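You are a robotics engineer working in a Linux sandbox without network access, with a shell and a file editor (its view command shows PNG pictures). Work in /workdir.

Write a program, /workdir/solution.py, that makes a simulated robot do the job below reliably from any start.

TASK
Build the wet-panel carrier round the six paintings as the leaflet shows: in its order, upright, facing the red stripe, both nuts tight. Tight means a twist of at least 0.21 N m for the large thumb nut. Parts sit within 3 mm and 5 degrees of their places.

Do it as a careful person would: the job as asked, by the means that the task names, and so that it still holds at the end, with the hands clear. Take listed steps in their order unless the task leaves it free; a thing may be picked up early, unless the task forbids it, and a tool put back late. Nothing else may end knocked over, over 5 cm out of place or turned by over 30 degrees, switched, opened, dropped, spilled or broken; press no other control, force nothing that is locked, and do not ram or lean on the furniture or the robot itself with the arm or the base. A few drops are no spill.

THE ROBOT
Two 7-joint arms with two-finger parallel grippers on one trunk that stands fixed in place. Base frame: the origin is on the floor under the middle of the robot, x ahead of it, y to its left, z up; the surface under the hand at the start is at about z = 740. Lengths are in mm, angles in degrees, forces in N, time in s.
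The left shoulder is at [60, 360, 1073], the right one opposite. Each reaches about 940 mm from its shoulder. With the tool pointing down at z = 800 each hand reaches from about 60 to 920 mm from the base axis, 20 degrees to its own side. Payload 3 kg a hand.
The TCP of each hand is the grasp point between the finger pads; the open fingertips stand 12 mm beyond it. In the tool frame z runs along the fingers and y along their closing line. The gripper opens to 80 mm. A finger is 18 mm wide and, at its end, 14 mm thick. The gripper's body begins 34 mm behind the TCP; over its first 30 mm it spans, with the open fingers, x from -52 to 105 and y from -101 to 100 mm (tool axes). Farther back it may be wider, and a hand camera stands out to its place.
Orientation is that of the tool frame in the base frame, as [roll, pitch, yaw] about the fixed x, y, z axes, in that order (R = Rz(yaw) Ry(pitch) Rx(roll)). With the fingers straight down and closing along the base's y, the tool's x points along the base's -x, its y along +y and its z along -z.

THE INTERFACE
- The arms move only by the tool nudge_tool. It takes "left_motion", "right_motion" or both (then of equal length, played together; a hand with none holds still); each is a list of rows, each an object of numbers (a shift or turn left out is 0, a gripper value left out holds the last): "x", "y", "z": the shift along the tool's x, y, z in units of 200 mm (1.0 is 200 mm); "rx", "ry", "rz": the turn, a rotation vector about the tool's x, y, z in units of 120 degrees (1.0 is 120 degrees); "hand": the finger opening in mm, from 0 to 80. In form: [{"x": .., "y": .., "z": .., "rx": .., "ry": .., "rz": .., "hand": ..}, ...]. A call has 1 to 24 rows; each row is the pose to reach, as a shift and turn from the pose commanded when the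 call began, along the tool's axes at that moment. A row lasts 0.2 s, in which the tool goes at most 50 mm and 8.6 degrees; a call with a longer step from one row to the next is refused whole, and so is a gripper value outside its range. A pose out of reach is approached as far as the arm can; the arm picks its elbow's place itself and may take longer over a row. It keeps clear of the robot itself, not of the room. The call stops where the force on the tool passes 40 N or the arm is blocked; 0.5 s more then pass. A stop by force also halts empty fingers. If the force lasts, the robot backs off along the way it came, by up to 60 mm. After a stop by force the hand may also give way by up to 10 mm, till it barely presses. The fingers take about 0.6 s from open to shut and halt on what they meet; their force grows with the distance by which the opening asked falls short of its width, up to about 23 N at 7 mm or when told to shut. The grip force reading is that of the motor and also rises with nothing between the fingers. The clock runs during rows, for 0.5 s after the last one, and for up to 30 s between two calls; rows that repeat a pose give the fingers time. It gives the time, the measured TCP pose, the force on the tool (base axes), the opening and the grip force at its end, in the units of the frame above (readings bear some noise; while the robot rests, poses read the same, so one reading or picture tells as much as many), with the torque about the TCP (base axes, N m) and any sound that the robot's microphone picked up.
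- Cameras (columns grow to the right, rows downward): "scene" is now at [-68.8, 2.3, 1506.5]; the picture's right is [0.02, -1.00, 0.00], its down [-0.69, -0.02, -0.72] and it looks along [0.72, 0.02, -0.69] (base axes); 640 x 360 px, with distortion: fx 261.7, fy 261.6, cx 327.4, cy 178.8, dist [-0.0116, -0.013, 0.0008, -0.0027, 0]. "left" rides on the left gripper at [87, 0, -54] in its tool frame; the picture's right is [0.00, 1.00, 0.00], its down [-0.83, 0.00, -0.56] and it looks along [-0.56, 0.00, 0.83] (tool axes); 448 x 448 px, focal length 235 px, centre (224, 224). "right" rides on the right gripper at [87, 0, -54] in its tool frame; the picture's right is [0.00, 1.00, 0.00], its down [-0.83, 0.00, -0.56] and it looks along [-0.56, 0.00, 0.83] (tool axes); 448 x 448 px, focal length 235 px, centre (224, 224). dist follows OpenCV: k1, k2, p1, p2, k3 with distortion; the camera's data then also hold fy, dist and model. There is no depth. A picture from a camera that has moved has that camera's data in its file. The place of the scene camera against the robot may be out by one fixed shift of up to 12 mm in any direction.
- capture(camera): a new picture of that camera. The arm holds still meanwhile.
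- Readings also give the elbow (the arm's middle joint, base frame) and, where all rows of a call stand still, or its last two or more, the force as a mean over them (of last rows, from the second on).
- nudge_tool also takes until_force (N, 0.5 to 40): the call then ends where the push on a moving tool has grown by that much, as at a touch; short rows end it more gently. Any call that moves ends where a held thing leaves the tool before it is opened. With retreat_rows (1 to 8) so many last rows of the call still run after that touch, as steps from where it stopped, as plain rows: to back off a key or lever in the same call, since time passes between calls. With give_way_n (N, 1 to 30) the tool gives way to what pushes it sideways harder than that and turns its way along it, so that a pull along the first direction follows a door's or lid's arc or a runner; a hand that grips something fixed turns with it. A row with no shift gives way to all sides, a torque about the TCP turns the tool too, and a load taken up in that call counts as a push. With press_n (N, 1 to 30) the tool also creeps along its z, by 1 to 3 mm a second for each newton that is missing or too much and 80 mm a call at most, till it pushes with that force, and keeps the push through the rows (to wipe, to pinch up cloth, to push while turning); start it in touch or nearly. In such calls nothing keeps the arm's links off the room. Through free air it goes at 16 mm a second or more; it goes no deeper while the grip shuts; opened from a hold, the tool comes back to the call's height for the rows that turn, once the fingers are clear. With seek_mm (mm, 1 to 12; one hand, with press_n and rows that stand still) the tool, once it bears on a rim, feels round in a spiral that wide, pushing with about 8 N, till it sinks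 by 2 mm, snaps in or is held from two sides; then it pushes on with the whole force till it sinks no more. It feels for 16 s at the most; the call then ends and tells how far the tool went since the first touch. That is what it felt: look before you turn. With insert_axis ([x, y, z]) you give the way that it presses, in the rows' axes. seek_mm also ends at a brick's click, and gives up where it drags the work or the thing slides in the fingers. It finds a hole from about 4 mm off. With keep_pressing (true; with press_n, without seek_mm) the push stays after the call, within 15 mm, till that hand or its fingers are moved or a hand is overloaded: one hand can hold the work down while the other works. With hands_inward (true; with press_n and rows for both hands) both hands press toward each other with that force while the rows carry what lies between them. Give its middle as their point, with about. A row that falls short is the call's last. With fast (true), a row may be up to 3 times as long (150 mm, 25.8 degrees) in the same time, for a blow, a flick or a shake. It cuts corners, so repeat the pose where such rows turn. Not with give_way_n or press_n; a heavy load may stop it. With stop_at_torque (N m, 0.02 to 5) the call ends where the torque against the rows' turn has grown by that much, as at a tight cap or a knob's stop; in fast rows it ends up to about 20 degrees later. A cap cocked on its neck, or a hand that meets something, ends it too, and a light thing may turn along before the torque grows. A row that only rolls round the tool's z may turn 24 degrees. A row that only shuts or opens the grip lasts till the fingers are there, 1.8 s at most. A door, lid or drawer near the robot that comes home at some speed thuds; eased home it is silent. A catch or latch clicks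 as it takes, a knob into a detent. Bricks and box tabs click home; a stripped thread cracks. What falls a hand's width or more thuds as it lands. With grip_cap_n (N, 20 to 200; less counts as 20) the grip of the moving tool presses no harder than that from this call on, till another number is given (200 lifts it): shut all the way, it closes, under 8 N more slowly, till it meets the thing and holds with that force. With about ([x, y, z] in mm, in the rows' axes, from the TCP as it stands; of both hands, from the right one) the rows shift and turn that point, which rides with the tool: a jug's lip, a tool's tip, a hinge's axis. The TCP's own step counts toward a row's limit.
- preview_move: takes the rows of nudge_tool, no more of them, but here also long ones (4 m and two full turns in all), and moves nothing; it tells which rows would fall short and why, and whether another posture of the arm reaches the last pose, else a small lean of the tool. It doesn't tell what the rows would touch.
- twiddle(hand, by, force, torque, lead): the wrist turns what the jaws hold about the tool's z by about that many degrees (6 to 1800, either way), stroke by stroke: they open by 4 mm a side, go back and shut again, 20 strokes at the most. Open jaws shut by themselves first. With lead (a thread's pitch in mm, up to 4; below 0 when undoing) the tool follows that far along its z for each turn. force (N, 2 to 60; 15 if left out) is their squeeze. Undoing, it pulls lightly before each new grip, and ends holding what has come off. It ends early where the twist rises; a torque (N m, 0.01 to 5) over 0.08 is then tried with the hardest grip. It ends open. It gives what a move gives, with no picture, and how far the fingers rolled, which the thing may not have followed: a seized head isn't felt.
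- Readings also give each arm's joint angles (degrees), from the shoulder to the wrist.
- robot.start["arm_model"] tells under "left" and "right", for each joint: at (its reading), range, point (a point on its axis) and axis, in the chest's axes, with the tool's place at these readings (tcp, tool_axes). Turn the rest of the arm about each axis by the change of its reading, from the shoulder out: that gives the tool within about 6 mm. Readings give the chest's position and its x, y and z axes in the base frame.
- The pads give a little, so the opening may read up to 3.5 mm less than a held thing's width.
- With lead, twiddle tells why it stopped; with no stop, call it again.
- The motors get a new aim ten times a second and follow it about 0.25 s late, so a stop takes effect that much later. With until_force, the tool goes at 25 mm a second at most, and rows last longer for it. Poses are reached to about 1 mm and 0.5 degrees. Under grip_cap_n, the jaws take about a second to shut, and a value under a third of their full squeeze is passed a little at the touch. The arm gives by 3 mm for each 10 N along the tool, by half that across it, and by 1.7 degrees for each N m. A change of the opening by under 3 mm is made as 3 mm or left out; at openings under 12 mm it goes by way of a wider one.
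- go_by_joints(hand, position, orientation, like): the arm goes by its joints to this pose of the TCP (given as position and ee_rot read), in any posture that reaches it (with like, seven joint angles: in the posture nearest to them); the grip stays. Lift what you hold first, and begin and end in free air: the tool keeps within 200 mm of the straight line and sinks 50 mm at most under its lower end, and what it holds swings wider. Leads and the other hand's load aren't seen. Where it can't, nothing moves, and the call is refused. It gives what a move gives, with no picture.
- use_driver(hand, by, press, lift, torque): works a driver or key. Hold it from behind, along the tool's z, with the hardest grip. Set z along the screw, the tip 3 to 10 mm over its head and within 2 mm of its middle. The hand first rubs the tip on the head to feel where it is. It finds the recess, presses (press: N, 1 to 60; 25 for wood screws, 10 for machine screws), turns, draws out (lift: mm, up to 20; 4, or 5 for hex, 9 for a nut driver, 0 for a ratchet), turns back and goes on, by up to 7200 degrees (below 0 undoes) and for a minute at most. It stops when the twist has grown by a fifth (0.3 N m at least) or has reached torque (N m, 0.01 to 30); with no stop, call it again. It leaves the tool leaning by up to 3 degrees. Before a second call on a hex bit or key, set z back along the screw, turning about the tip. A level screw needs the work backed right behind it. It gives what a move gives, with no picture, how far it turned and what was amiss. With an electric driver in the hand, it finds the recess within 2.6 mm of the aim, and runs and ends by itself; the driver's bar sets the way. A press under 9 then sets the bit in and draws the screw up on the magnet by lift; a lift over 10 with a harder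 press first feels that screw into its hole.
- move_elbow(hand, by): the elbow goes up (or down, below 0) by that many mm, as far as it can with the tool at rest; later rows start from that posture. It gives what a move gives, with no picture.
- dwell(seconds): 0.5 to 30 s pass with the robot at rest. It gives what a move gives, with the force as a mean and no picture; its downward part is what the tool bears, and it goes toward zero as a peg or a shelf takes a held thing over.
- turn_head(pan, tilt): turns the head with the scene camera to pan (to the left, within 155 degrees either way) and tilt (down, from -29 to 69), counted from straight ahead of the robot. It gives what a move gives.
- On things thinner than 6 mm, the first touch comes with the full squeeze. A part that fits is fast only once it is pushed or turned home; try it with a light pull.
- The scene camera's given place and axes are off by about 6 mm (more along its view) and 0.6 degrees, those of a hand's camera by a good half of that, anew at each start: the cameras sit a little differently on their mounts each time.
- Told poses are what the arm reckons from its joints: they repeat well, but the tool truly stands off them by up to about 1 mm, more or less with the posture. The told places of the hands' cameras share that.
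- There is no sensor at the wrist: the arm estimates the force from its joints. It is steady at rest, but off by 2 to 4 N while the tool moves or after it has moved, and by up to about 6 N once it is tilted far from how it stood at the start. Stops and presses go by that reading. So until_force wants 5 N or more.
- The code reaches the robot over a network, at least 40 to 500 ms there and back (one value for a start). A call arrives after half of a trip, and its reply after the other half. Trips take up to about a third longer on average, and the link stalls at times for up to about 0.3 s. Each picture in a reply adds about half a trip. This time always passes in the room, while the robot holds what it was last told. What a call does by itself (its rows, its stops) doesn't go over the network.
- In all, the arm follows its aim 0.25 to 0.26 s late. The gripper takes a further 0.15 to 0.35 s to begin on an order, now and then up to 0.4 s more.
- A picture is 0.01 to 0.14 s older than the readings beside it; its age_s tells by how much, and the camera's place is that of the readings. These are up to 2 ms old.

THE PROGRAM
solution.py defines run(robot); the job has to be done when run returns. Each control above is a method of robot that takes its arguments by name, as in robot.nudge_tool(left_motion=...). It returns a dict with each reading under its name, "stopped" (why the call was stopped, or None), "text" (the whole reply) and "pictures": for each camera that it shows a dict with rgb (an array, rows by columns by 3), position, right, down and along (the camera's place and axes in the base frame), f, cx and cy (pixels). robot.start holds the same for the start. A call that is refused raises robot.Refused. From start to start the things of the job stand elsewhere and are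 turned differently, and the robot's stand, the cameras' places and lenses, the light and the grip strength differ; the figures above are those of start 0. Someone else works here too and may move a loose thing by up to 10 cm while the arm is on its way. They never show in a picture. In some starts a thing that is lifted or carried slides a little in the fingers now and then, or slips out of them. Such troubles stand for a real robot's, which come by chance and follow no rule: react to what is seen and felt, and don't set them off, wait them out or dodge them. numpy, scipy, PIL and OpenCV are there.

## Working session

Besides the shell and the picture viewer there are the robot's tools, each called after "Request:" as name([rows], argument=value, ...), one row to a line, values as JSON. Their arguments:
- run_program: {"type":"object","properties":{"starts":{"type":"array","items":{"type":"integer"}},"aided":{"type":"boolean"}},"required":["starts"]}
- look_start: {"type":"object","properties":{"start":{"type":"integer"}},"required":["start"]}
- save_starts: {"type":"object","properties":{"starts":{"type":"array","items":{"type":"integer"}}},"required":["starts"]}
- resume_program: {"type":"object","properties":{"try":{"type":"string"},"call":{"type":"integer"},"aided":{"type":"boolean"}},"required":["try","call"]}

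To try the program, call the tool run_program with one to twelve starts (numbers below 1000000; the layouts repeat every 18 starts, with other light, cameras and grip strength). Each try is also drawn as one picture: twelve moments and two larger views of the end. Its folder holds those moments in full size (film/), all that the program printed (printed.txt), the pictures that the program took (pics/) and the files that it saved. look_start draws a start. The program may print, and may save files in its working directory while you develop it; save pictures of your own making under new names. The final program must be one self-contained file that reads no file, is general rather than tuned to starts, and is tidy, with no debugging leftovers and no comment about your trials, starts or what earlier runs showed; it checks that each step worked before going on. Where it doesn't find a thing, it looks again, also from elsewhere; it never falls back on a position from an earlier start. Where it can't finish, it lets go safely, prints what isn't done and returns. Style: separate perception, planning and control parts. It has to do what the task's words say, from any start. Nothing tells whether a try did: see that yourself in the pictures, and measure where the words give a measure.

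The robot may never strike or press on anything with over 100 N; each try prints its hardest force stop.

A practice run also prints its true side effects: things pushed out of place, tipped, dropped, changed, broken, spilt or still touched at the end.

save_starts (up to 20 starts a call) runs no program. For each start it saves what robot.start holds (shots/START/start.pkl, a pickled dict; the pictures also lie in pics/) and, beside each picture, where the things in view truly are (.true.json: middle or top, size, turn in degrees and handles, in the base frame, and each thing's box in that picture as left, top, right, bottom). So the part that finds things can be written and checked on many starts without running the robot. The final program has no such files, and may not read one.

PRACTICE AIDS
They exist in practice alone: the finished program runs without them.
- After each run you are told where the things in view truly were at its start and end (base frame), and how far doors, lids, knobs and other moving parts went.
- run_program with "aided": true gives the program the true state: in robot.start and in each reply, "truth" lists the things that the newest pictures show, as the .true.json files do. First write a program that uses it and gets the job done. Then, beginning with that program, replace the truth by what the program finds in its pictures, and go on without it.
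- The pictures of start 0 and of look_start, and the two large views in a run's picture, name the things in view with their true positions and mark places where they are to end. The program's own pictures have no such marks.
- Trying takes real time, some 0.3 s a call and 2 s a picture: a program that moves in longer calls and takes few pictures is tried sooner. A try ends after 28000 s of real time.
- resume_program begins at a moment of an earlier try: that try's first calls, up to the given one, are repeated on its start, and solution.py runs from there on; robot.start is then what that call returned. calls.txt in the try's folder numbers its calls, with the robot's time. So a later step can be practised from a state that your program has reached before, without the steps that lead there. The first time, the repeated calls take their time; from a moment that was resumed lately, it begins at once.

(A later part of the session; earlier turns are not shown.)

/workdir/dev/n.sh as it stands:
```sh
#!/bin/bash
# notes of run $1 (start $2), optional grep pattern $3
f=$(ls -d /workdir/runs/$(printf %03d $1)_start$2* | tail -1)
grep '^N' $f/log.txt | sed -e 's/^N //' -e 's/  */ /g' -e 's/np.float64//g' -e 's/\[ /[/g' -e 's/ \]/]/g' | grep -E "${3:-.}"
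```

Request:
run_program(starts=[208,209,210,211,212,213,214,215,216,217,218,220], aided=true)

```text
start 208: the program ran to its end; ended at 1038 s after 678 calls; force stops 0; side effects: none; picture: runs/070_start208/film.png
truly, at the start (base frame, mm): carrier floor middle [782.0, 219.0, 816.0], turned -83.0 degrees; grooved end wall middle [719.0, 607.0, 805.0], turned -92.0 degrees; plywood guard middle [647.0, 478.0, 763.0], turned -88.0 degrees; grooved end wall middle [882.0, -231.0, 805.0], turned 78.0 degrees; plywood guard middle [627.0, -95.0, 763.0], turned -79.0 degrees; landscape painting middle [725.0, -75.0, 795.0], turned -79.0 degrees; landscape painting middle [687.0, 480.0, 795.0], turned -88.0 degrees; landscape painting middle [784.0, -63.0, 795.0], turned -79.0 degrees; landscape painting middle [806.0, 484.0, 795.0], turned -88.0 degrees; landscape painting middle [666.0, -87.0, 795.0], turned -79.0 degrees; landscape painting middle [746.0, 482.0, 795.0], turned -88.0 degrees; clamping bar middle [609.0, 197.0, 746.0], turned -92.0 degrees; carrying handle middle [572.0, 450.0, 767.0], turned -103.0 degrees; large thumb nut middle [535.0, 273.0, 747.0], turned 49.0 degrees; large thumb nut middle [538.0, 207.0, 747.0], turned -26.0 degrees; slotted drying block middle [705.0, -79.0, 750.0], turned -79.0 degrees
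truly, at the end (base frame, mm): carrier floor middle [645.0, 142.0, 816.0], turned -125.0 degrees; grooved end wall middle [689.0, 206.0, 804.0], turned -125.0 degrees; plywood guard middle [593.0, 178.0, 773.0], turned -124.0 degrees; grooved end wall middle [601.0, 78.0, 804.0], turned 56.0 degrees; plywood guard middle [697.0, 106.0, 773.0], turned -124.0 degrees; landscape painting middle [683.0, 117.0, 805.0], turned -124.0 degrees; landscape painting middle [668.0, 127.0, 805.0], turned -124.0 degrees; landscape painting middle [653.0, 136.0, 805.0], turned -124.0 degrees; landscape painting middle [639.0, 148.0, 805.0], turned -124.0 degrees; landscape painting middle [623.0, 157.0, 805.0], turned -124.0 degrees; landscape painting middle [608.0, 167.0, 805.0], turned -125.0 degrees; clamping bar middle [646.0, 142.0, 865.0], turned -125.0 degrees; carrying handle middle [646.0, 142.0, 898.0], turned 56.0 degrees; large thumb nut middle [588.0, 59.0, 890.0], turned 148.0 degrees; large thumb nut middle [702.0, 225.0, 890.0], turned -151.0 degrees
Trouble: the fingers met something at the bar
The carrier is built and both nuts are tight.

start 209: the program ran to its end; ended at 1089 s after 643 calls; force stops 0; side effects: none; picture: runs/070_start209/film.png
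truly, at the start (base frame, mm): carrier floor middle [709.0, 200.0, 816.0], turned -117.0 degrees; grooved end wall middle [747.0, 634.0, 805.0], turned -86.0 degrees; plywood guard middle [552.0, 476.0, 763.0], turned -86.0 degrees; grooved end wall middle [672.0, -232.0, 805.0], turned 78.0 degrees; plywood guard middle [665.0, -66.0, 763.0], turned -105.0 degrees; landscape painting middle [761.0, -92.0, 795.0], turned -105.0 degrees; landscape painting middle [592.0, 479.0, 795.0], turned -86.0 degrees; landscape painting middle [819.0, -108.0, 795.0], turned -105.0 degrees; landscape painting middle [712.0, 488.0, 795.0], turned -86.0 degrees; landscape painting middle [703.0, -77.0, 795.0], turned -105.0 degrees; landscape painting middle [652.0, 483.0, 795.0], turned -86.0 degrees; clamping bar middle [527.0, 147.0, 746.0], turned -97.0 degrees; carrying handle middle [435.0, 486.0, 767.0], turned -99.0 degrees; large thumb nut middle [451.0, -9.0, 747.0], turned -138.0 degrees; large thumb nut middle [454.0, 165.0, 747.0], turned -14.0 degrees; slotted drying block middle [742.0, -87.0, 750.0], turned -105.0 degrees
truly, at the end (base frame, mm): carrier floor middle [610.0, 151.0, 816.0], turned -117.0 degrees; grooved end wall middle [645.0, 221.0, 804.0], turned -117.0 degrees; plywood guard middle [665.0, 123.0, 773.0], turned -117.0 degrees; grooved end wall middle [574.0, 82.0, 804.0], turned 63.0 degrees; plywood guard middle [555.0, -82.0, 758.0], turned -90.0 degrees; landscape painting middle [761.0, -92.0, 795.0], turned -105.0 degrees; landscape painting middle [592.0, 479.0, 795.0], turned -86.0 degrees; landscape painting middle [819.0, -108.0, 795.0], turned -105.0 degrees; landscape painting middle [712.0, 488.0, 795.0], turned -86.0 degrees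; landscape painting middle [703.0, -77.0, 795.0], turned -105.0 degrees; landscape painting middle [652.0, 483.0, 795.0], turned -86.0 degrees; clamping bar middle [488.0, 317.0, 746.0], turned -90.0 degrees; carrying handle middle [435.0, 486.0, 767.0], turned -99.0 degrees; large thumb nut middle [451.0, -9.0, 747.0], turned -138.0 degrees; large thumb nut middle [454.0, 165.0, 747.0], turned -14.0 degrees
Trouble: the guard doesn't enter its grooves
Trouble: the guard isn't where it was
Trouble: the guard isn't where it was
Trouble: can't make out the guard
Trouble: can't make out the guard
Not done: guard, purple painting, blue painting, green painting, yellow painting, orange painting, red painting, bar, handle, nut, tightening the nuts

start 210: the program ran to its end; ended at 975 s after 665 calls; force stops 0; side effects: none; picture: runs/070_start210/film.png
truly, at the start (base frame, mm): carrier floor middle [762.0, 163.0, 816.0], turned 175.0 degrees; grooved end wall middle [717.0, 547.0, 805.0], turned -102.0 degrees; plywood guard middle [625.0, 393.0, 763.0], turned -90.0 degrees; grooved end wall middle [701.0, -353.0, 805.0], turned 94.0 degrees; plywood guard middle [700.0, -119.0, 763.0], turned -96.0 degrees; landscape painting middle [799.0, -131.0, 795.0], turned -96.0 degrees; landscape painting middle [665.0, 393.0, 795.0], turned -90.0 degrees; landscape painting middle [859.0, -137.0, 795.0], turned -96.0 degrees; landscape painting middle [785.0, 393.0, 795.0], turned -90.0 degrees; landscape painting middle [740.0, -124.0, 795.0], turned -96.0 degrees; landscape painting middle [725.0, 393.0, 795.0], turned -90.0 degrees; clamping bar middle [564.0, 64.0, 746.0], turned 94.0 degrees; carrying handle middle [513.0, 368.0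, 767.0], turned -96.0 degrees; large thumb nut middle [810.0, -283.0, 747.0], turned -125.0 degrees; large thumb nut middle [635.0, -33.0, 747.0], turned 6.0 degrees; slotted drying block middle [705.0, 393.0, 750.0], turned -90.0 degrees
truly, at the end (base frame, mm): carrier floor middle [644.0, 91.0, 816.0], turned 175.0 degrees; grooved end wall middle [722.0, 85.0, 804.0], turned 175.0 degrees; plywood guard middle [639.0, 29.0, 773.0], turned 175.0 degrees; grooved end wall middle [567.0, 98.0, 804.0], turned -5.0 degrees; landscape painting middle [641.0, 46.0, 805.0], turned 175.0 degrees; landscape painting middle [643.0, 64.0, 805.0], turned 175.0 degrees; landscape painting middle [649.0, 136.0, 805.0], turned 175.0 degrees; clamping bar middle [645.0, 92.0, 865.0], turned 175.0 degrees; carrying handle middle [645.0, 92.0, 898.0], turned -5.0 degrees; large thumb nut middle [544.0, 99.0, 890.0], turned -176.0 degrees; large thumb nut middle [745.0, 83.0, 890.0], turned -176.0 degrees
The carrier is built and both nuts are tight.

start 211: the program ran to its end; ended at 894 s after 571 calls; force stops 0; side effects: none; picture: runs/070_start211/film.png
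truly, at the start (base frame, mm): carrier floor middle [695.0, 55.0, 816.0], turned 101.0 degrees; grooved end wall middle [568.0, 471.0, 805.0], turned -82.0 degrees; plywood guard middle [565.0, 273.0, 763.0], turned -68.0 degrees; grooved end wall middle [575.0, -396.0, 805.0], turned 73.0 degrees; plywood guard middle [513.0, -172.0, 763.0], turned -100.0 degrees; landscape painting middle [611.0, -189.0, 795.0], turned -100.0 degrees; landscape painting middle [602.0, 289.0, 795.0], turned -68.0 degrees; landscape painting middle [671.0, -199.0, 795.0], turned -100.0 degrees; landscape painting middle [713.0, 334.0, 795.0], turned -68.0 degrees; landscape painting middle [552.0, -178.0, 795.0], turned -100.0 degrees; landscape painting middle [658.0, 311.0, 795.0], turned -68.0 degrees; clamping bar middle [430.0, -267.0, 746.0], turned 89.0 degrees; carrying handle middle [429.0, 349.0, 767.0], turned -99.0 degrees; large thumb nut middle [379.0, 103.0, 747.0], turned 23.0 degrees; large thumb nut middle [447.0, 26.0, 747.0], turned 95.0 degrees; slotted drying block middle [639.0, 304.0, 750.0], turned -68.0 degrees
truly, at the end (base frame, mm): carrier floor middle [694.0, 55.0, 816.0], turned 101.0 degrees; grooved end wall middle [710.0, -22.0, 804.0], turned 101.0 degrees; plywood guard middle [757.0, 67.0, 773.0], turned -79.0 degrees; grooved end wall middle [680.0, 131.0, 804.0], turned -79.0 degrees; plywood guard middle [633.0, 42.0, 773.0], turned 101.0 degrees; landscape painting middle [651.0, 47.0, 805.0], turned 101.0 degrees; landscape painting middle [668.0, 50.0, 805.0], turned 101.0 degrees; landscape painting middle [686.0, 53.0, 805.0], turned 101.0 degrees; landscape painting middle [703.0, 56.0, 805.0], turned 101.0 degrees; landscape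 painting middle [721.0, 59.0, 805.0], turned 101.0 degrees; landscape painting middle [739.0, 63.0, 805.0], turned 101.0 degrees; clamping bar middle [695.0, 55.0, 865.0], turned 101.0 degrees; carrying handle middle [695.0, 55.0, 898.0], turned -79.0 degrees; large thumb nut middle [714.0, -44.0, 890.0], turned 164.0 degrees; large thumb nut middle [675.0, 154.0, 890.0], turned -22.0 degrees
The carrier is built and both nuts are tight.

start 212: the program ran to its end; ended at 1249 s after 715 calls; force stops 0; side effects: none; picture: runs/070_start212/film.png
truly, at the start (base frame, mm): carrier floor middle [635.0, 73.0, 816.0], turned 17.0 degrees; grooved end wall middle [658.0, 480.0, 805.0], turned -117.0 degrees; plywood guard middle [551.0, 292.0, 763.0], turned -86.0 degrees; grooved end wall middle [698.0, -296.0, 805.0], turned 77.0 degrees; plywood guard middle [645.0, -169.0, 763.0], turned -83.0 degrees; landscape painting middle [744.0, -157.0, 795.0], turned -83.0 degrees; landscape painting middle [591.0, 295.0, 795.0], turned -86.0 degrees; landscape painting middle [803.0, -149.0, 795.0], turned -83.0 degrees; landscape painting middle [711.0, 304.0, 795.0], turned -86.0 degrees; landscape painting middle [684.0, -164.0, 795.0], turned -83.0 degrees; landscape painting middle [651.0, 299.0, 795.0], turned -86.0 degrees; clamping bar middle [443.0, 107.0, 746.0], turned -97.0 degrees; carrying handle middle [431.0, 361.0, 767.0], turned -57.0 degrees; large thumb nut middle [657.0, -420.0, 747.0], turned -39.0 degrees; large thumb nut middle [474.0, -209.0, 747.0], turned 61.0 degrees; slotted drying block middle [631.0, 298.0, 750.0], turned -86.0 degrees
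truly, at the end (base frame, mm): carrier floor middle [655.0, 74.0, 816.0], turned 16.0 degrees; grooved end wall middle [730.0, 95.0, 804.0], turned -164.0 degrees; grooved end wall middle [580.0, 53.0, 804.0], turned 16.0 degrees; plywood guard middle [673.0, 13.0, 773.0], turned 15.0 degrees; landscape painting middle [644.0, 117.0, 805.0], turned 16.0 degrees; landscape painting middle [648.0, 100.0, 805.0], turned 16.0 degrees; landscape painting middle [658.0, 65.0, 805.0], turned 16.0 degrees; landscape painting middle [663.0, 48.0, 805.0], turned 16.0 degrees; landscape painting middle [667.0, 30.0, 805.0], turned 16.0 degrees; clamping bar middle [656.0, 74.0, 865.0], turned -165.0 degrees; carrying handle middle [655.0, 74.0, 898.0], turned -164.0 degrees; large thumb nut middle [558.0, 47.0, 890.0], turned -22.0 degrees; large thumb nut middle [753.0, 101.0, 890.0], turned -148.0 degrees
Trouble: the right hand was stopped on its way
Trouble: the fingers missed the nut
The carrier is built and both nuts are tight.

start 213: the program ran to its end; ended at 991 s after 662 calls; force stops 0; side effects: none; picture: runs/070_start213/film.png
truly, at the start (base frame, mm): carrier floor middle [639.0, 237.0, 816.0], turned 12.0 degrees; grooved end wall middle [708.0, 619.0, 805.0], turned -85.0 degrees; plywood guard middle [574.0, 455.0, 763.0], turned -88.0 degrees; grooved end wall middle [671.0, -220.0, 805.0], turned 96.0 degrees; plywood guard middle [559.0, -96.0, 763.0], turned -91.0 degrees; landscape painting middle [659.0, -97.0, 795.0], turned -91.0 degrees; landscape painting middle [614.0, 457.0, 795.0], turned -88.0 degrees; landscape painting middle [719.0, -97.0, 795.0], turned -91.0 degrees; landscape painting middle [734.0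, 460.0, 795.0], turned -88.0 degrees; landscape painting middle [599.0, -96.0, 795.0], turned -91.0 degrees; landscape painting middle [674.0, 458.0, 795.0], turned -88.0 degrees; clamping bar middle [435.0, 245.0, 746.0], turned 80.0 degrees; carrying handle middle [461.0, 542.0, 767.0], turned 111.0 degrees; large thumb nut middle [475.0, -88.0, 747.0], turned -112.0 degrees; large thumb nut middle [495.0, -242.0, 747.0], turned -27.0 degrees; slotted drying block middle [639.0, -97.0, 750.0], turned -91.0 degrees
truly, at the end (base frame, mm): carrier floor middle [621.0, 160.0, 816.0], turned 36.0 degrees; grooved end wall middle [684.0, 206.0, 804.0], turned -144.0 degrees; plywood guard middle [584.0, 211.0, 773.0], turned 36.0 degrees; grooved end wall middle [557.0, 114.0, 804.0], turned 36.0 degrees; plywood guard middle [657.0, 109.0, 773.0], turned -144.0 degrees; landscape painting middle [595.0, 197.0, 805.0], turned 36.0 degrees; landscape painting middle [606.0, 182.0, 805.0], turned 36.0 degrees; landscape painting middle [616.0, 168.0, 805.0], turned 36.0 degrees; landscape painting middle [626.0, 153.0, 805.0], turned 36.0 degrees; landscape painting middle [636.0, 137.0, 805.0], turned 36.0 degrees; landscape painting middle [648.0, 124.0, 805.0], turned 36.0 degrees; clamping bar middle [621.0, 160.0, 865.0], turned 36.0 degrees; carrying handle middle [621.0, 160.0, 898.0], turned 36.0 degrees; large thumb nut middle [703.0, 219.0, 890.0], turned 67.0 degrees; large thumb nut middle [539.0, 101.0, 890.0], turned 14.0 degrees
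Trouble: the left hand was stopped on its way
The carrier is built and both nuts are tight.

start 214: the program ran to its end; ended at 880 s after 564 calls; force stops 0; side effects: none; picture: runs/070_start214/film.png
truly, at the start (base frame, mm): carrier floor middle [634.0, 46.0, 816.0], turned 61.0 degrees; grooved end wall middle [661.0, 486.0, 805.0], turned -111.0 degrees; plywood guard middle [443.0, 289.0, 763.0], turned -81.0 degrees; grooved end wall middle [573.0, -381.0, 805.0], turned 102.0 degrees; plywood guard middle [483.0, -195.0, 763.0], turned -91.0 degrees; landscape painting middle [583.0, -197.0, 795.0], turned -91.0 degrees; landscape painting middle [482.0, 295.0, 795.0], turned -81.0 degrees; landscape painting middle [643.0, -198.0, 795.0], turned -91.0 degrees; landscape painting middle [601.0, 315.0, 795.0], turned -81.0 degrees; landscape painting middle [523.0, -195.0, 795.0], turned -91.0 degrees; landscape painting middle [541.0, 305.0, 795.0], turned -81.0 degrees; clamping bar middle [384.0, -154.0, 746.0], turned -73.0 degrees; carrying handle middle [358.0, 224.0, 767.0], turned 75.0 degrees; large thumb nut middle [422.0, -309.0, 747.0], turned -121.0 degrees; large thumb nut middle [537.0, -313.0, 747.0], turned 87.0 degrees; slotted drying block middle [563.0, -196.0, 750.0], turned -91.0 degrees
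truly, at the end (base frame, mm): carrier floor middle [633.0, 47.0, 816.0], turned 61.0 degrees; grooved end wall middle [594.0, -21.0, 804.0], turned 61.0 degrees; plywood guard middle [688.0, 15.0, 773.0], turned 61.0 degrees; grooved end wall middle [672.0, 114.0, 804.0], turned -119.0 degrees; plywood guard middle [578.0, 77.0, 773.0], turned 61.0 degrees; landscape painting middle [594.0, 68.0, 805.0], turned 60.0 degrees; landscape painting middle [610.0, 59.0, 805.0], turned 60.0 degrees; landscape painting middle [626.0, 52.0, 805.0], turned 60.0 degrees; landscape painting middle [640.0, 41.0, 805.0], turned 60.0 degrees; landscape painting middle [656.0, 33.0, 805.0], turned 60.0 degrees; landscape painting middle [673.0, 25.0, 805.0], turned 60.0 degrees; clamping bar middle [634.0, 47.0, 865.0], turned -120.0 degrees; carrying handle middle [633.0, 47.0, 898.0], turned 60.0 degrees; large thumb nut middle [683.0, 135.0, 890.0], turned 74.0 degrees; large thumb nut middle [584.0, -41.0, 890.0], turned 57.0 degrees
The carrier is built and both nuts are tight.

start 215: the program ran to its end; ended at 864 s after 589 calls; force stops 0; side effects: none; picture: runs/070_start215/film.png
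truly, at the start (base frame, mm): carrier floor middle [711.0, 80.0, 816.0], turned -143.0 degrees; grooved end wall middle [751.0, 508.0, 805.0], turned -112.0 degrees; plywood guard middle [605.0, 380.0, 763.0], turned -106.0 degrees; grooved end wall middle [615.0, -327.0, 805.0], turned 86.0 degrees; plywood guard middle [615.0, -180.0, 763.0], turned -91.0 degrees; landscape painting middle [715.0, -182.0, 795.0], turned -91.0 degrees; landscape painting middle [644.0, 369.0, 795.0], turned -106.0 degrees; landscape painting middle [775.0, -183.0, 795.0], turned -91.0 degrees; landscape painting middle [759.0, 335.0, 795.0], turned -106.0 degrees; landscape painting middle [655.0, -181.0, 795.0], turned -91.0 degrees; landscape painting middle [701.0, 352.0, 795.0], turned -106.0 degrees; clamping bar middle [501.0, 82.0, 746.0], turned -83.0 degrees; carrying handle middle [496.0, 377.0, 767.0], turned -111.0 degrees; large thumb nut middle [422.0, 180.0, 747.0], turned -18.0 degrees; large thumb nut middle [514.0, -84.0, 747.0], turned 77.0 degrees; slotted drying block middle [682.0, 358.0, 750.0], turned -106.0 degrees
truly, at the end (base frame, mm): carrier floor middle [692.0, 54.0, 816.0], turned -143.0 degrees; grooved end wall middle [754.0, 101.0, 804.0], turned -143.0 degrees; plywood guard middle [654.0, 104.0, 773.0], turned -143.0 degrees; grooved end wall middle [629.0, 7.0, 804.0], turned 37.0 degrees; landscape painting middle [719.0, 19.0, 805.0], turned -143.0 degrees; landscape painting middle [686.0, 61.0, 805.0], turned -143.0 degrees; landscape painting middle [675.0, 75.0, 805.0], turned -143.0 degrees; landscape painting middle [665.0, 91.0, 805.0], turned -143.0 degrees; clamping bar middle [691.0, 54.0, 865.0], turned 37.0 degrees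; carrying handle middle [691.0, 55.0, 898.0], turned 37.0 degrees; large thumb nut middle [772.0, 116.0, 890.0], turned -159.0 degrees; large thumb nut middle [611.0, -7.0, 890.0], turned 68.0 degrees
The carrier is built and both nuts are tight.

start 216: the program ran to its end; ended at 1238 s after 782 calls; force stops 0; side effects: none; picture: runs/070_start216/film.png
truly, at the start (base frame, mm): carrier floor middle [806.0, 86.0, 816.0], turned 127.0 degrees; grooved end wall middle [729.0, 466.0, 805.0], turned -104.0 degrees; plywood guard middle [673.0, 336.0, 763.0], turned -91.0 degrees; grooved end wall middle [711.0, -326.0, 805.0], turned 100.0 degrees; plywood guard middle [729.0, -160.0, 763.0], turned -104.0 degrees; landscape painting middle [826.0, -184.0, 795.0], turned -104.0 degrees; landscape painting middle [713.0, 335.0, 795.0], turned -91.0 degrees; landscape painting middle [884.0, -199.0, 795.0], turned -104.0 degrees; landscape painting middle [833.0, 334.0, 795.0], turned -91.0 degrees; landscape painting middle [767.0, -170.0, 795.0], turned -104.0 degrees; landscape painting middle [773.0, 335.0, 795.0], turned -91.0 degrees; clamping bar middle [611.0, 39.0, 746.0], turned 90.0 degrees; carrying handle middle [596.0, 371.0, 767.0], turned 81.0 degrees; large thumb nut middle [584.0, -196.0, 747.0], turned 55.0 degrees; large thumb nut middle [599.0, -294.0, 747.0], turned -66.0 degrees; slotted drying block middle [753.0, 335.0, 750.0], turned -91.0 degrees
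truly, at the end (base frame, mm): carrier floor middle [665.0, 58.0, 816.0], turned 154.0 degrees; grooved end wall middle [735.0, 24.0, 804.0], turned 154.0 degrees; grooved end wall middle [595.0, 92.0, 804.0], turned -26.0 degrees; plywood guard middle [638.0, 1.0, 773.0], turned 154.0 degrees; landscape painting middle [645.0, 17.0, 805.0], turned 154.0 degrees; landscape painting middle [654.0, 33.0, 805.0], turned 154.0 degrees; landscape painting middle [685.0, 98.0, 805.0], turned 154.0 degrees; clamping bar middle [665.0, 58.0, 865.0], turned 154.0 degrees; carrying handle middle [664.0, 58.0, 898.0], turned 154.0 degrees; large thumb nut middle [756.0, 14.0, 890.0], turned -151.0 degrees; large thumb nut middle [574.0, 103.0, 890.0], turned -143.0 degrees
Trouble: the right hand was stopped on its way
Trouble: the right hand was stopped on its way
The carrier is built and both nuts are tight.

start 217: the program ran to its end; ended at 1004 s after 678 calls; force stops 0; side effects: none; picture: runs/070_start217/film.png
truly, at the start (base frame, mm): carrier floor middle [658.0, 95.0, 816.0], turned 97.0 degrees; grooved end wall middle [660.0, 536.0, 805.0], turned -95.0 degrees; plywood guard middle [646.0, 385.0, 763.0], turned -85.0 degrees; grooved end wall middle [753.0, -344.0, 805.0], turned 73.0 degrees; plywood guard middle [559.0, -164.0, 763.0], turned -98.0 degrees; landscape painting middle [658.0, -178.0, 795.0], turned -98.0 degrees; landscape painting middle [686.0, 389.0, 795.0], turned -85.0 degrees; landscape painting middle [717.0, -185.0, 795.0], turned -98.0 degrees; landscape painting middle [805.0, 399.0, 795.0], turned -85.0 degrees; landscape painting middle [598.0, -170.0, 795.0], turned -98.0 degrees; landscape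 painting middle [745.0, 394.0, 795.0], turned -85.0 degrees; clamping bar middle [481.0, 116.0, 746.0], turned 78.0 degrees; carrying handle middle [501.0, 411.0, 767.0], turned -71.0 degrees; large thumb nut middle [830.0, 113.0, 747.0], turned -69.0 degrees; large thumb nut middle [820.0, -162.0, 747.0], turned 163.0 degrees; slotted drying block middle [726.0, 392.0, 750.0], turned -85.0 degrees
truly, at the end (base frame, mm): carrier floor middle [658.0, 95.0, 816.0], turned 97.0 degrees; grooved end wall middle [667.0, 17.0, 804.0], turned 97.0 degrees; plywood guard middle [721.0, 102.0, 773.0], turned 96.0 degrees; grooved end wall middle [649.0, 172.0, 804.0], turned -83.0 degrees; plywood guard middle [596.0, 87.0, 773.0], turned 97.0 degrees; landscape painting middle [613.0, 90.0, 805.0], turned 97.0 degrees; landscape painting middle [631.0, 91.0, 805.0], turned 97.0 degrees; landscape painting middle [649.0, 94.0, 805.0], turned 97.0 degrees; landscape painting middle [667.0, 95.0, 805.0], turned 97.0 degrees; landscape painting middle [684.0, 99.0, 805.0], turned 97.0 degrees; landscape painting middle [703.0, 101.0, 805.0], turned 97.0 degrees; clamping bar middle [658.0, 95.0, 865.0], turned 97.0 degrees; carrying handle middle [659.0, 94.0, 898.0], turned -83.0 degrees; large thumb nut middle [646.0, 195.0, 890.0], turned 154.0 degrees; large thumb nut middle [670.0, -6.0, 890.0], turned -100.0 degrees
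Trouble: the left hand was stopped on its way
The carrier is built and both nuts are tight.

start 218: the program ran to its end; ended at 1174 s after 727 calls; force stops 0; side effects: none; picture: runs/070_start218/film.png
truly, at the start (base frame, mm): carrier floor middle [723.0, 98.0, 816.0], turned -75.0 degrees; grooved end wall middle [749.0, 513.0, 805.0], turned -84.0 degrees; plywood guard middle [646.0, 388.0, 763.0], turned -96.0 degrees; grooved end wall middle [795.0, -314.0, 805.0], turned 79.0 degrees; plywood guard middle [652.0, -197.0, 763.0], turned -64.0 degrees; landscape painting middle [741.0, -153.0, 795.0], turned -64.0 degrees; landscape painting middle [686.0, 384.0, 795.0], turned -96.0 degrees; landscape painting middle [795.0, -126.0, 795.0], turned -64.0 degrees; landscape painting middle [805.0, 371.0, 795.0], turned -96.0 degrees; landscape painting middle [687.0, -179.0, 795.0], turned -64.0 degrees; landscape painting middle [745.0, 377.0, 795.0], turned -96.0 degrees; clamping bar middle [561.0, 181.0, 746.0], turned -96.0 degrees; carrying handle middle [536.0, 543.0, 767.0], turned 96.0 degrees; large thumb nut middle [514.0, 11.0, 747.0], turned 165.0 degrees; large thumb nut middle [647.0, -348.0, 747.0], turned 27.0 degrees; slotted drying block middle [723.0, -162.0, 750.0], turned -64.0 degrees
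truly, at the end (base frame, mm): carrier floor middle [661.0, 73.0, 816.0], turned -99.0 degrees; grooved end wall middle [673.0, 150.0, 804.0], turned -99.0 degrees; plywood guard middle [598.0, 83.0, 773.0], turned -99.0 degrees; grooved end wall middle [648.0, -4.0, 804.0], turned 81.0 degrees; landscape painting middle [704.0, 66.0, 805.0], turned -99.0 degrees; landscape painting middle [651.0, 74.0, 805.0], turned -99.0 degrees; landscape painting middle [633.0, 77.0, 805.0], turned -99.0 degrees; landscape painting middle [615.0, 79.0, 805.0], turned -99.0 degrees; clamping bar middle [661.0, 73.0, 865.0], turned 81.0 degrees; carrying handle middle [660.0, 72.0, 898.0], turned -99.0 degrees; large thumb nut middle [677.0, 172.0, 890.0], turned 65.0 degrees; large thumb nut middle [645.0, -27.0, 890.0], turned 62.0 degrees
Trouble: the guard isn't down on its seat
Trouble: the bar isn't where it was
The carrier is built and both nuts are tight.

start 220: the program ran to its end; ended at 1408 s after 971 calls; force stops 0; side effects: none; picture: runs/070_start220/film.png
truly, at the start (base frame, mm): carrier floor middle [781.0, 146.0, 816.0], turned -102.0 degrees; grooved end wall middle [711.0, 580.0, 805.0], turned -113.0 degrees; plywood guard middle [682.0, 405.0, 763.0], turned -74.0 degrees; grooved end wall middle [777.0, -272.0, 805.0], turned 87.0 degrees; plywood guard middle [606.0, -149.0, 763.0], turned -70.0 degrees; landscape painting middle [700.0, -114.0, 795.0], turned -70.0 degrees; landscape painting middle [720.0, 416.0, 795.0], turned -74.0 degrees; landscape painting middle [756.0, -94.0, 795.0], turned -70.0 degrees; landscape painting middle [835.0, 449.0, 795.0], turned -74.0 degrees; landscape painting middle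 [643.0, -135.0, 795.0], turned -70.0 degrees; landscape painting middle [778.0, 433.0, 795.0], turned -74.0 degrees; clamping bar middle [549.0, 131.0, 746.0], turned 90.0 degrees; carrying handle middle [485.0, 363.0, 767.0], turned -88.0 degrees; large thumb nut middle [638.0, 179.0, 747.0], turned -124.0 degrees; large thumb nut middle [883.0, -158.0, 747.0], turned 98.0 degrees; slotted drying block middle [681.0, -121.0, 750.0], turned -70.0 degrees
truly, at the end (base frame, mm): carrier floor middle [620.0, 122.0, 816.0], turned -128.0 degrees; grooved end wall middle [668.0, 183.0, 804.0], turned -128.0 degrees; plywood guard middle [669.0, 82.0, 773.0], turned -128.0 degrees; grooved end wall middle [572.0, 61.0, 804.0], turned 52.0 degrees; plywood guard middle [571.0, 161.0, 773.0], turned -128.0 degrees; landscape painting middle [655.0, 93.0, 805.0], turned -129.0 degrees; landscape painting middle [641.0, 104.0, 805.0], turned -128.0 degrees; landscape painting middle [628.0, 117.0, 805.0], turned -128.0 degrees; landscape painting middle [613.0, 127.0, 805.0], turned -128.0 degrees; landscape painting middle [598.0, 138.0, 805.0], turned -128.0 degrees; landscape painting middle [585.0, 150.0, 805.0], turned -128.0 degrees; clamping bar middle [621.0, 121.0, 865.0], turned -128.0 degrees; carrying handle middle [620.0, 121.0, 898.0], turned -129.0 degrees; large thumb nut middle [683.0, 201.0, 890.0], turned 95.0 degrees; large thumb nut middle [558.0, 42.0, 890.0], turned 59.0 degrees
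Trouble: the left hand was stopped on its way
Trouble: the red painting doesn't enter its grooves
Trouble: the left hand was stopped on its way
The carrier is built and both nuts are tight.
```

```bash
cd /workdir/dev; ./n.sh 70 209 | grep -n '' | sed -n '/choice guard/,$p' | cut -c1-150 | grep -v 'survey\|^[0-9]*: \[' | head -70
```

```text
43:== choice guard left 3.2 (180, 1.5) call 168
44:perch [540.1 647.1] -85.6
45:sight guard base [1.3 -0.3 -0.1] own [-0. 0.2 0. 0.6 -0. 0.2] [0.86 35.74] T d[-0.1 0.8 -0.] yaw -0.5 tilt 0
46:hold guard k 0 [0.91 0.91] [-0. 0. -0.1] T d[0.4 0.9 0.4] yaw -0.7 tilt 0
47:hold guard k 0 [0.88 0.88] [-0. 0. -0.1] T d[-0.2 0.9 0.] yaw -0.5 tilt 0
48:hold guard k 0 [0.81 0.81] [-0.1 0. 0.] T d[0.7 0.6 0.1] yaw -0.6 tilt 0
49:hold guard k 0 [0.91 0.91] [-0.1 0. -0.] T d[0.2 0.1 0.2] yaw 0.1 tilt 0
50:over guard [-0. 0.1 0. 0. -0. 0.1] 0.91 base [0.1 0.2 0.] T d[0.1 0.2 0.2] yaw 0.2 tilt 0
51:level guard 0.2
52:hold guard k 0 [0.91 0.91] [-0.1 0. -0.] T d[0.5 -0.1 -0.4] yaw 0.1 tilt 4
53:over guard [-0. 0. 0. 0. -0. -0.1] 0.91 base [0.1 0.1 0.1] T d[0.4 -0. -0.4] yaw 0.2 tilt 4
54:hold guard k 0 [0.87 0.87] [-0.1 0. -0.] T d[0.8 0.1 -0.2] yaw -0.2 tilt 0
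55:over guard [-0. 0. 0. 0. -0. -0.2] 0.82 base [0.3 0.3 0.1] T d[0.8 0.1 -0.2] yaw -0.3 tilt 0
56:dipped guard True [0. -0.2 -0.]
57:slid guard 91 17.4
58:seat guard [(0.89, [0.1, -0.1]), (0.79, [-0.4, 4.0]), (0.58, [38.7, -2.9])]
59:confirm guard 0.1 T d[-0. 0.6 0.] yaw 0.0 tilt 0
60:== choice guard right 3.8 (0, 2) call 218
61:perch [555.1 -72.9] -90.3
62:sight guard base [0.6 0.3 -0.1] own [-0.5 -0.2 -0. 0.2 -0. 0.1] [0.97 33.75] T d[-0.2 -0.5 0.] yaw 0.3 tilt 0
63:hold guard k 0 [0.95 0.95] [-0. 0. -0.1] T d[-0. -0.2 0.4] yaw 0.3 tilt 0
64:hold guard k 0 [0.66 0.66] [-0. -0. -0.] T d[-0.5 -0.3 -0.1] yaw 0.2 tilt 0
65:held guard k 1 [0.34 0.49] [12.1 4.4 0.] T d[-0.4 -13.1 -0.7] yaw 0.3 tilt 0
66:hold guard k 0 [0.59 0.59] [-0. 0. -0.] T d[-6.7 -11.7 -0.2] yaw -0.0 tilt 0
67:over guard [0. 0. 0. -0.2 -0. 0.] 0.59 base [0.1 0.3 -0.1] T d[-6.7 -11.7 -0.2] yaw 0.0 tilt 0
68:level guard -8.0
69:held guard k 0 [0.43 0.43] [-0. 0. 0.] T d[-6.7 -13.4 -6.6] yaw 0.0 tilt 11
70:over guard [0. -0.1 0. -0.3 0. 0.1] 0.39 base [0.3 0.4 -0.1] T d[-6.8 -13.3 -6.6] yaw -0.0 tilt 11
71:held guard k 0 [0.44 0.44] [0. 0. -0.] T d[-6.9 -12.4 -7.5] yaw -0.1 tilt 9
72:over guard [0. -0. 0. -0.5 -0. -0.] 0.44 base [0.1 0.3 -0.1] T d[-7. -12.4 -7.5] yaw -0.1 tilt 9
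73:dipped guard False [-0. -0. 0.]
74:held guard k 1 [0.34 0.38] [-8.3 3.8 -9.6] T d[-4.9 -7.3 0.2] yaw -0.5 tilt 9
75:over guard [0. 0.1 0. -0.4 0. -0.3] 0.77 base [-0.3 -0. -0.1] T d[-4.8 -7.3 0.3] yaw -0.5 tilt 9
76:level guard 0.7
77:hold guard k 0 [0.7 0.7] [-0. 0. 0.] T d[-4.9 -7.4 -0.1] yaw -0.3 tilt 3
78:over guard [0. 0. 0. -0.2 0. 0.2] 0.61 base [-0. 0. -0.] T d[-4.7 -7.5 -0.1] yaw -0.1 tilt 3
79:hold guard k 0 [0.68 0.68] [0. -0. 0.] T d[-5. -7.3 -0.5] yaw -0.4 tilt 1
80:over guard [0. 0.1 0. -0.3 0. 0.] 0.68 base [-0. -0.1 -0.1] T d[-4.8 -7.4 -0.5] yaw -0.3 tilt 1
81:dipped guard False [0. -0.2 -0.]
82:hold guard k 0 [0.69 0.69] [-0. 0. 0.] T d[-5.1 -7.4 -0.5] yaw -0.1 tilt 1
83:over guard [-0. 0. 0. -0.3 0. 0.2] 0.73 base [-0.1 -0. -0.1] T d[-5. -7.4 -0.5] yaw -0.1 tilt 1
84:level guard 0.6
85:hold guard k 0 [0.7 0.7] [0. -0. 0.] T d[-5.2 -7.5 0.8] yaw -0.3 tilt 3
86:over guard [-0. 0. -0. -0. 0. -0.] 0.68 base [-0.1 0. -0.1] T d[-5. -7.6 0.8] yaw -0.1 tilt 3
87:hold guard k 0 [0.71 0.71] [0. -0. 0.] T d[-4.5 -7.6 0.] yaw -0.6 tilt 1
88:over guard [0. 0. -0. 0.1 0. 0.] 0.66 base [-0.1 0.1 -0.1] T d[-4.3 -7.7 0.] yaw -0.4 tilt 1
89:dipped guard False [-0. 0. 0.]
90:hold guard k 0 [0.73 0.73] [-0. 0. -0.] T d[-4.7 -8.1 -0.2] yaw -0.3 tilt 1
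91:over guard [-0. 0. 0. -0.1 -0. 0.1] 0.75 base [-0.1 0. -0.1] T d[-4.6 -8.1 -0.2] yaw -0.3 tilt 1
92:level guard -0.3
93:held guard k 0 [0.45 0.45] [0. -0. -0.] T d[-4. -7.7 -0.1] yaw -0.1 tilt 3
94:over guard [-0. 0. -0. 0. 0. -0.1] 0.68 base [-0.1 0. -0.1] T d[-4.1 -7.6 -0.1] yaw -0.4 tilt 3
95:hold guard k 0 [0.67 0.67] [0. -0. 0.] T d[-5.2 -7.4 -0.5] yaw 0.0 tilt 1
96:over guard [-0. 0.1 -0. 0.1 0. -0.3] 0.67 base [-0.1 -0.1 -0.1] T d[-5. -7.5 -0.5] yaw 0.1 tilt 1
97:dipped guard False [0. -0.3 -0.]
98:hold guard k 0 [0.71 0.71] [-0. 0. -0.] T d[-4.2 -7.9 -0.2] yaw 0.4 tilt 1
99:over guard [-0. 0. -0. -0. -0. -0.] 0.73 base [-0.1 0.1 -0.] T d[-4.1 -7.9 -0.2] yaw 0.4 tilt 1
100:level guard -0.1
101:hold guard k 0 [0.67 0.67] [0. -0. 0.] T d[-4.5 -8.2 0.3] yaw -0.5 tilt 4
102:over guard [0. 0. -0. 0. 0. -0.1] 0.65 base [0.1 -0.1 0.] T d[-4.3 -8.3 0.3] yaw -0.3 tilt 4
103:hold guard k 0 [0.69 0.69] [0. -0. 0.] T d[-4.4 -7.4 -0.7] yaw 0.1 tilt 1
104:over guard [0. 0.1 -0. 0.2 0. -0.4] 0.69 base [-0.1 0.1 0.] T d[-4.3 -7.4 -0.7] yaw 0.0 tilt 1
105:dipped guard False [0. -0.4 -0.]
106:!!!! trouble the guard doesn't enter its grooves ['assemble', 'seat_panel']
107:held guard k 0 [0.31 0.31] [0. 0. -0.] T d[-0.4 -8.8 -0.2] yaw 0.5 tilt 1
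108:held guard k 0 [0.3 0.3] [0. -0. -0.] T d[-0.4 -8.5 -0.4] yaw 0.5 tilt 1
109:held guard k 0 [0.26 0.26] [-0. 0. 0.] T d[-0.3 -9.5 -0.5] yaw 0.5 tilt 1
110:lowered guard 0.5 0.2
111:== choice guard right 0.3 (0, 0) call 352
112:sight guard base [1.6 -6.2 0.4] own [0.38 18.58] T d[6.1 -7.5 0.] yaw -0.1 tilt 0
```

```bash
cd /workdir/dev; ./n.sh 70 218 | sed -n '/choice guard/,/choice purple/p' | cut -c1-150 | grep -v '^ \[' | head -60
```

```text
== choice guard left 3.8 (180, 2) call 166
perch [587.1 637.3] -96.2
sight guard base [1.9 0.2 -0.3] own [-0.5 -0. -0. 1.5 0. 0.] [0.7 30.3] T d[0.2 0.8 0.] yaw 0.5 tilt 0
hold guard k 0 [0.58 0.58] [0. -0. 0.] T d[-0.3 1.3 -0.6] yaw 0.4 tilt 0
hold guard k 0 [0.93 0.93] [0. -0. 0.1] T d[0.3 1.3 0.2] yaw 0.2 tilt 0
hold guard k 0 [0.91 0.91] [0.1 0. -0.] T d[-0.2 1.5 -0.3] yaw 0.5 tilt 0
hold guard k 0 [0.77 0.77] [0. 0. -0.] T d[0.1 1.3 -0.2] yaw 0.4 tilt 0
floor [1.7 0.6 -0.1] 0.84 T d[0.5 1.6 -0.5] yaw 0.4 tilt 0
over guard [0. -0. -0. -0. -0. -0.] 0.84 base [-0.2 -0.1 0.1] T d[0.2 1.3 -0.2] yaw 0.4 tilt 0
level guard 0.4
hold guard k 0 [0.83 0.83] [0.1 0. -0.] T d[0.3 1.4 0.2] yaw 0.3 tilt 3
over guard [0. -0. -0. -0. -0. -0.] 0.84 base [-0.1 -0. -0.1] T d[0.3 1.4 0.2] yaw 0.3 tilt 3
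hold guard k 0 [0.85 0.85] [0. 0. -0.] T d[0.3 1.8 -0.] yaw -0.3 tilt 0
over guard [0. -0. 0. -0. -0. 0.1] 0.91 base [-0.1 -0.2 0.] T d[0.3 1.7 -0.] yaw -0.3 tilt 0
dipped guard True [-0. 0.1 -0.]
slid guard 91 17.3
seat guard [(0.69, [-0.2, 0.2]), (0.61, [0.2, -0.0]), (0.72, [19.9, 3.0])]
confirm guard 23.9 T d[-0.6 0.4 0.] yaw -0.5 tilt 0
pressed guard 3.4
!!!! trouble the guard isn't down on its seat ['assemble', 'seat_panel', 'confirm']
fallen guard True views 12 floor [600. 83. 773.] tilt 0 [(26, 0.65), (22, 0.71)] [array([1.06, 0.94, -1.06, -1.06])] T d[-0.5 0.5 -0.] yaw -0.3 tilt 0
survey [] ['floor', (0.74)] ['rack', (0.75)] ['rack', (0.81)] ['handle', (0.84)] ['bar', (0.87)] ['stand', (0.93)] ['stand', (0.93)] ['nut', (0.85)] [
== choice guard right 3.8 (0, 2) call 275
perch [557.1 -262.7] -63.8
sight guard base [-0.3 0.2 -0.1] own [0. -0.1 0. 0.5 -0. -0.2] [0.85 27.05] T d[0.5 -0.3 0.] yaw 0.1 tilt 0
hold guard k 0 [0.96 0.96] [-0. 0. -0.1] T d[0.5 -0.6 -0.1] yaw 0.3 tilt 0
hold guard k 0 [0.95 0.95] [0. -0. 0.] T d[-0.3 -0.5 -0.1] yaw -0.1 tilt 0
hold guard k 0 [0.96 0.96] [-0. 0. -0.] T d[-0.1 -0.6 -0.1] yaw -0.3 tilt 0
hold guard k 0 [0.66 0.66] [-0. 0. -0.] T d[0.2 -0.2 0.2] yaw 0.3 tilt 0
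over guard [0. 0. 0. 0. -0. -0.1] 0.59 base [-0.1 0. -0.] T d[0.2 -0.2 0.2] yaw 0.3 tilt 0
level guard 0.3
hold guard k 0 [0.76 0.76] [-0. 0. -0.] T d[0. -0.5 0.6] yaw -0.4 tilt 3
over guard [-0. 0. 0. 0. -0. -0.1] 0.82 base [-0.2 0.2 -0.1] T d[-0. -0.5 0.6] yaw -0.5 tilt 3
hold guard k 0 [0.68 0.68] [-0. 0. 0.] T d[0.5 -0.9 0.4] yaw -0.5 tilt 1
over guard [-0. -0. 0. -0. 0. -0.] 0.81 base [-0.2 0.4 -0.1] T d[0.4 -0.8 0.4] yaw -0.6 tilt 1
dipped guard True [0. 0.1 -0.]
slid guard 91 16.9
seat guard [(0.91, [0.2, -0.0]), (0.81, [6.3, -4.0]), (0.8, [20.9, -4.0])]
confirm guard 0.2 T d[-0. 0.2 0.] yaw 0.2 tilt 0
== choice purple painting right 1.0 (180, 0) call 324
```

```bash
cd /workdir/dev; cat sh.py; grep -n 'capture\|^N held\|^N hold\|^N sight\|^N perch' ../runs/070_start209/log.txt | sed -n '/perch \[ *555/,+10p' | cut -c1-100;  ./n.sh 70 209 | sed -n '/call 352/,$p' | cut -c1-200 | grep -v '^ \['
```

```text
from h import *
# sh.py run start shots...   (raw pictures)
run=sorted(glob.glob(f'/workdir/runs/{int(sys.argv[1]):03d}_start{sys.argv[2]}*'))[-1]
S=pickle.load(open(run+'/shots.pkl','rb')); want=sys.argv[3:]
pick=[s for s in S if s[0] in want] if '-' not in want[0] else [s for s in S if int(want[0].split('-')[0])<=int(s[0])<=int(want[0].split('-')[1])]
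mosaic([np.array(s[2]['pictures'][s[1]]['rgb'])[::-1,::-1] for s in pick],'/workdir/tmp/m1.png',3,[s[0]+s[1] for s in pick])
243:N perch [555.1 -72.9] -90.3
248:  #224 capture right shot 43
249:N sight guard base [ 0.6  0.3 -0.1] own [-0.5 -0.2 -0.   0.2 -0.   0.1] [ 0.97 33.75] T d[-0.2 -
254:  #230 capture right shot 44
255:N hold guard k 0 [0.95 0.95] [-0.   0.  -0.1] T d[-0.  -0.2  0.4] yaw 0.3 tilt 0
259:  #235 capture right shot 45
260:N hold guard k 0 [0.66 0.66] [-0. -0. -0.] T d[-0.5 -0.3 -0.1] yaw 0.2 tilt 0
266:  #242 capture right shot 46
267:N held guard k 1 [0.34 0.49] [12.1  4.4  0. ] T d[ -0.4 -13.1  -0.7] yaw 0.3 tilt 0
271:  #247 capture right shot 47
272:N hold guard k 0 [0.59 0.59] [-0.  0. -0.] T d[ -6.7 -11.7  -0.2] yaw -0.0 tilt 0
== choice guard right 0.3 (0, 0) call 352
sight guard base [1.6 -6.2 0.4] own [0.38 18.58] T d[6.1 -7.5 0.] yaw -0.1 tilt 0
!!!! trouble the guard isn't where it was ['assemble', 'take_guard', 'take', 'close_on', 'sight']
fallen guard True views 12 None [718. -374. 742.] tilt 90 [(56, 0.74), (55, 0.74)] [array([-0.02, -0.08, 0.02, -0.04])] T d[-162.6 292. 16.] yaw -1.2 tilt 0
survey [] ['floor', (0.79)] ['rack', (0.82)] ['rack', (0.81)] ['handle', (0.87)] ['bar', (0.69)] ['stand', (0.85)] ['stand', (0.93)] ['nut', (0.87)] ['nut', (0.8)]
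fallen guard False views 4 None [718. -374. 742.] tilt 90 [(10, 0.0), (10, 0.0)] [] T d[-162.6 292. 16.] yaw -1.2 tilt 0
!!!! trouble the guard isn't where it was ['recover', 'inspect']
fallen guard False views 12 None [718. -374. 742.] tilt 90 [(36, 0.72), (25, 0.6)] [] T d[-162.6 292. 16.] yaw -1.2 tilt 0
survey ['guard'] ['stand', (0.85)] ['floor', (0.78)] ['rack', (0.81)] ['rack', (0.82)] ['handle', (0.87)] ['bar', (0.75)] ['stand', (0.86)] ['stand', (0.94)] ['nut', (0.84)] ['nut', (0.85)]
fallen guard False views 24 None [718. -374. 742.] tilt 90 [(34, 0.82), (31, 0.76)] [] T d[-162.6 292. 16.] yaw -1.2 tilt 0
survey ['guard'] ['floor', (0.78)] ['rack', (0.8)] ['rack', (0.81)] ['handle', (0.87)] ['bar', (0.76)] ['stand', (0.87)] ['stand', (0.93)] ['nut', (0.85)] ['nut', (0.85)]
!!!! trouble can't make out the guard ['survey']
fallen guard False views 12 None [718. -374. 742.] tilt 90 [(25, 0.74), (23, 0.61)] [] T d[-162.6 292. 16.] yaw -1.2 tilt 0
survey ['guard'] ['floor', (0.78)] ['rack', (0.82)] ['rack', (0.82)] ['handle', (0.87)] ['bar', (0.69)] ['stand', (0.84)] ['stand', (0.95)] ['nut', (0.84)] ['nut', (0.8)]
fallen guard False views 24 None [718. -374. 742.] tilt 90 [(40, 0.75), (33, 0.71)] [] T d[-162.6 292. 16.] yaw -1.2 tilt 0
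survey ['guard'] ['floor', (0.77)] ['rack', (0.81)] ['rack', (0.81)] ['handle', (0.88)] ['bar', (0.73)] ['stand', (0.86)] ['stand', (0.94)] ['nut', (0.82)] ['nut', (0.84)]
!!!! trouble can't make out the guard ['survey']
```

```bash
cd /workdir/dev; python sh.py 70 209 230 235 242 247 $(grep capture ../runs/070_start209/log.txt | awk '{print substr($1,2)}' | awk '$1>352' | head -2)
```

```text
(no output)
```

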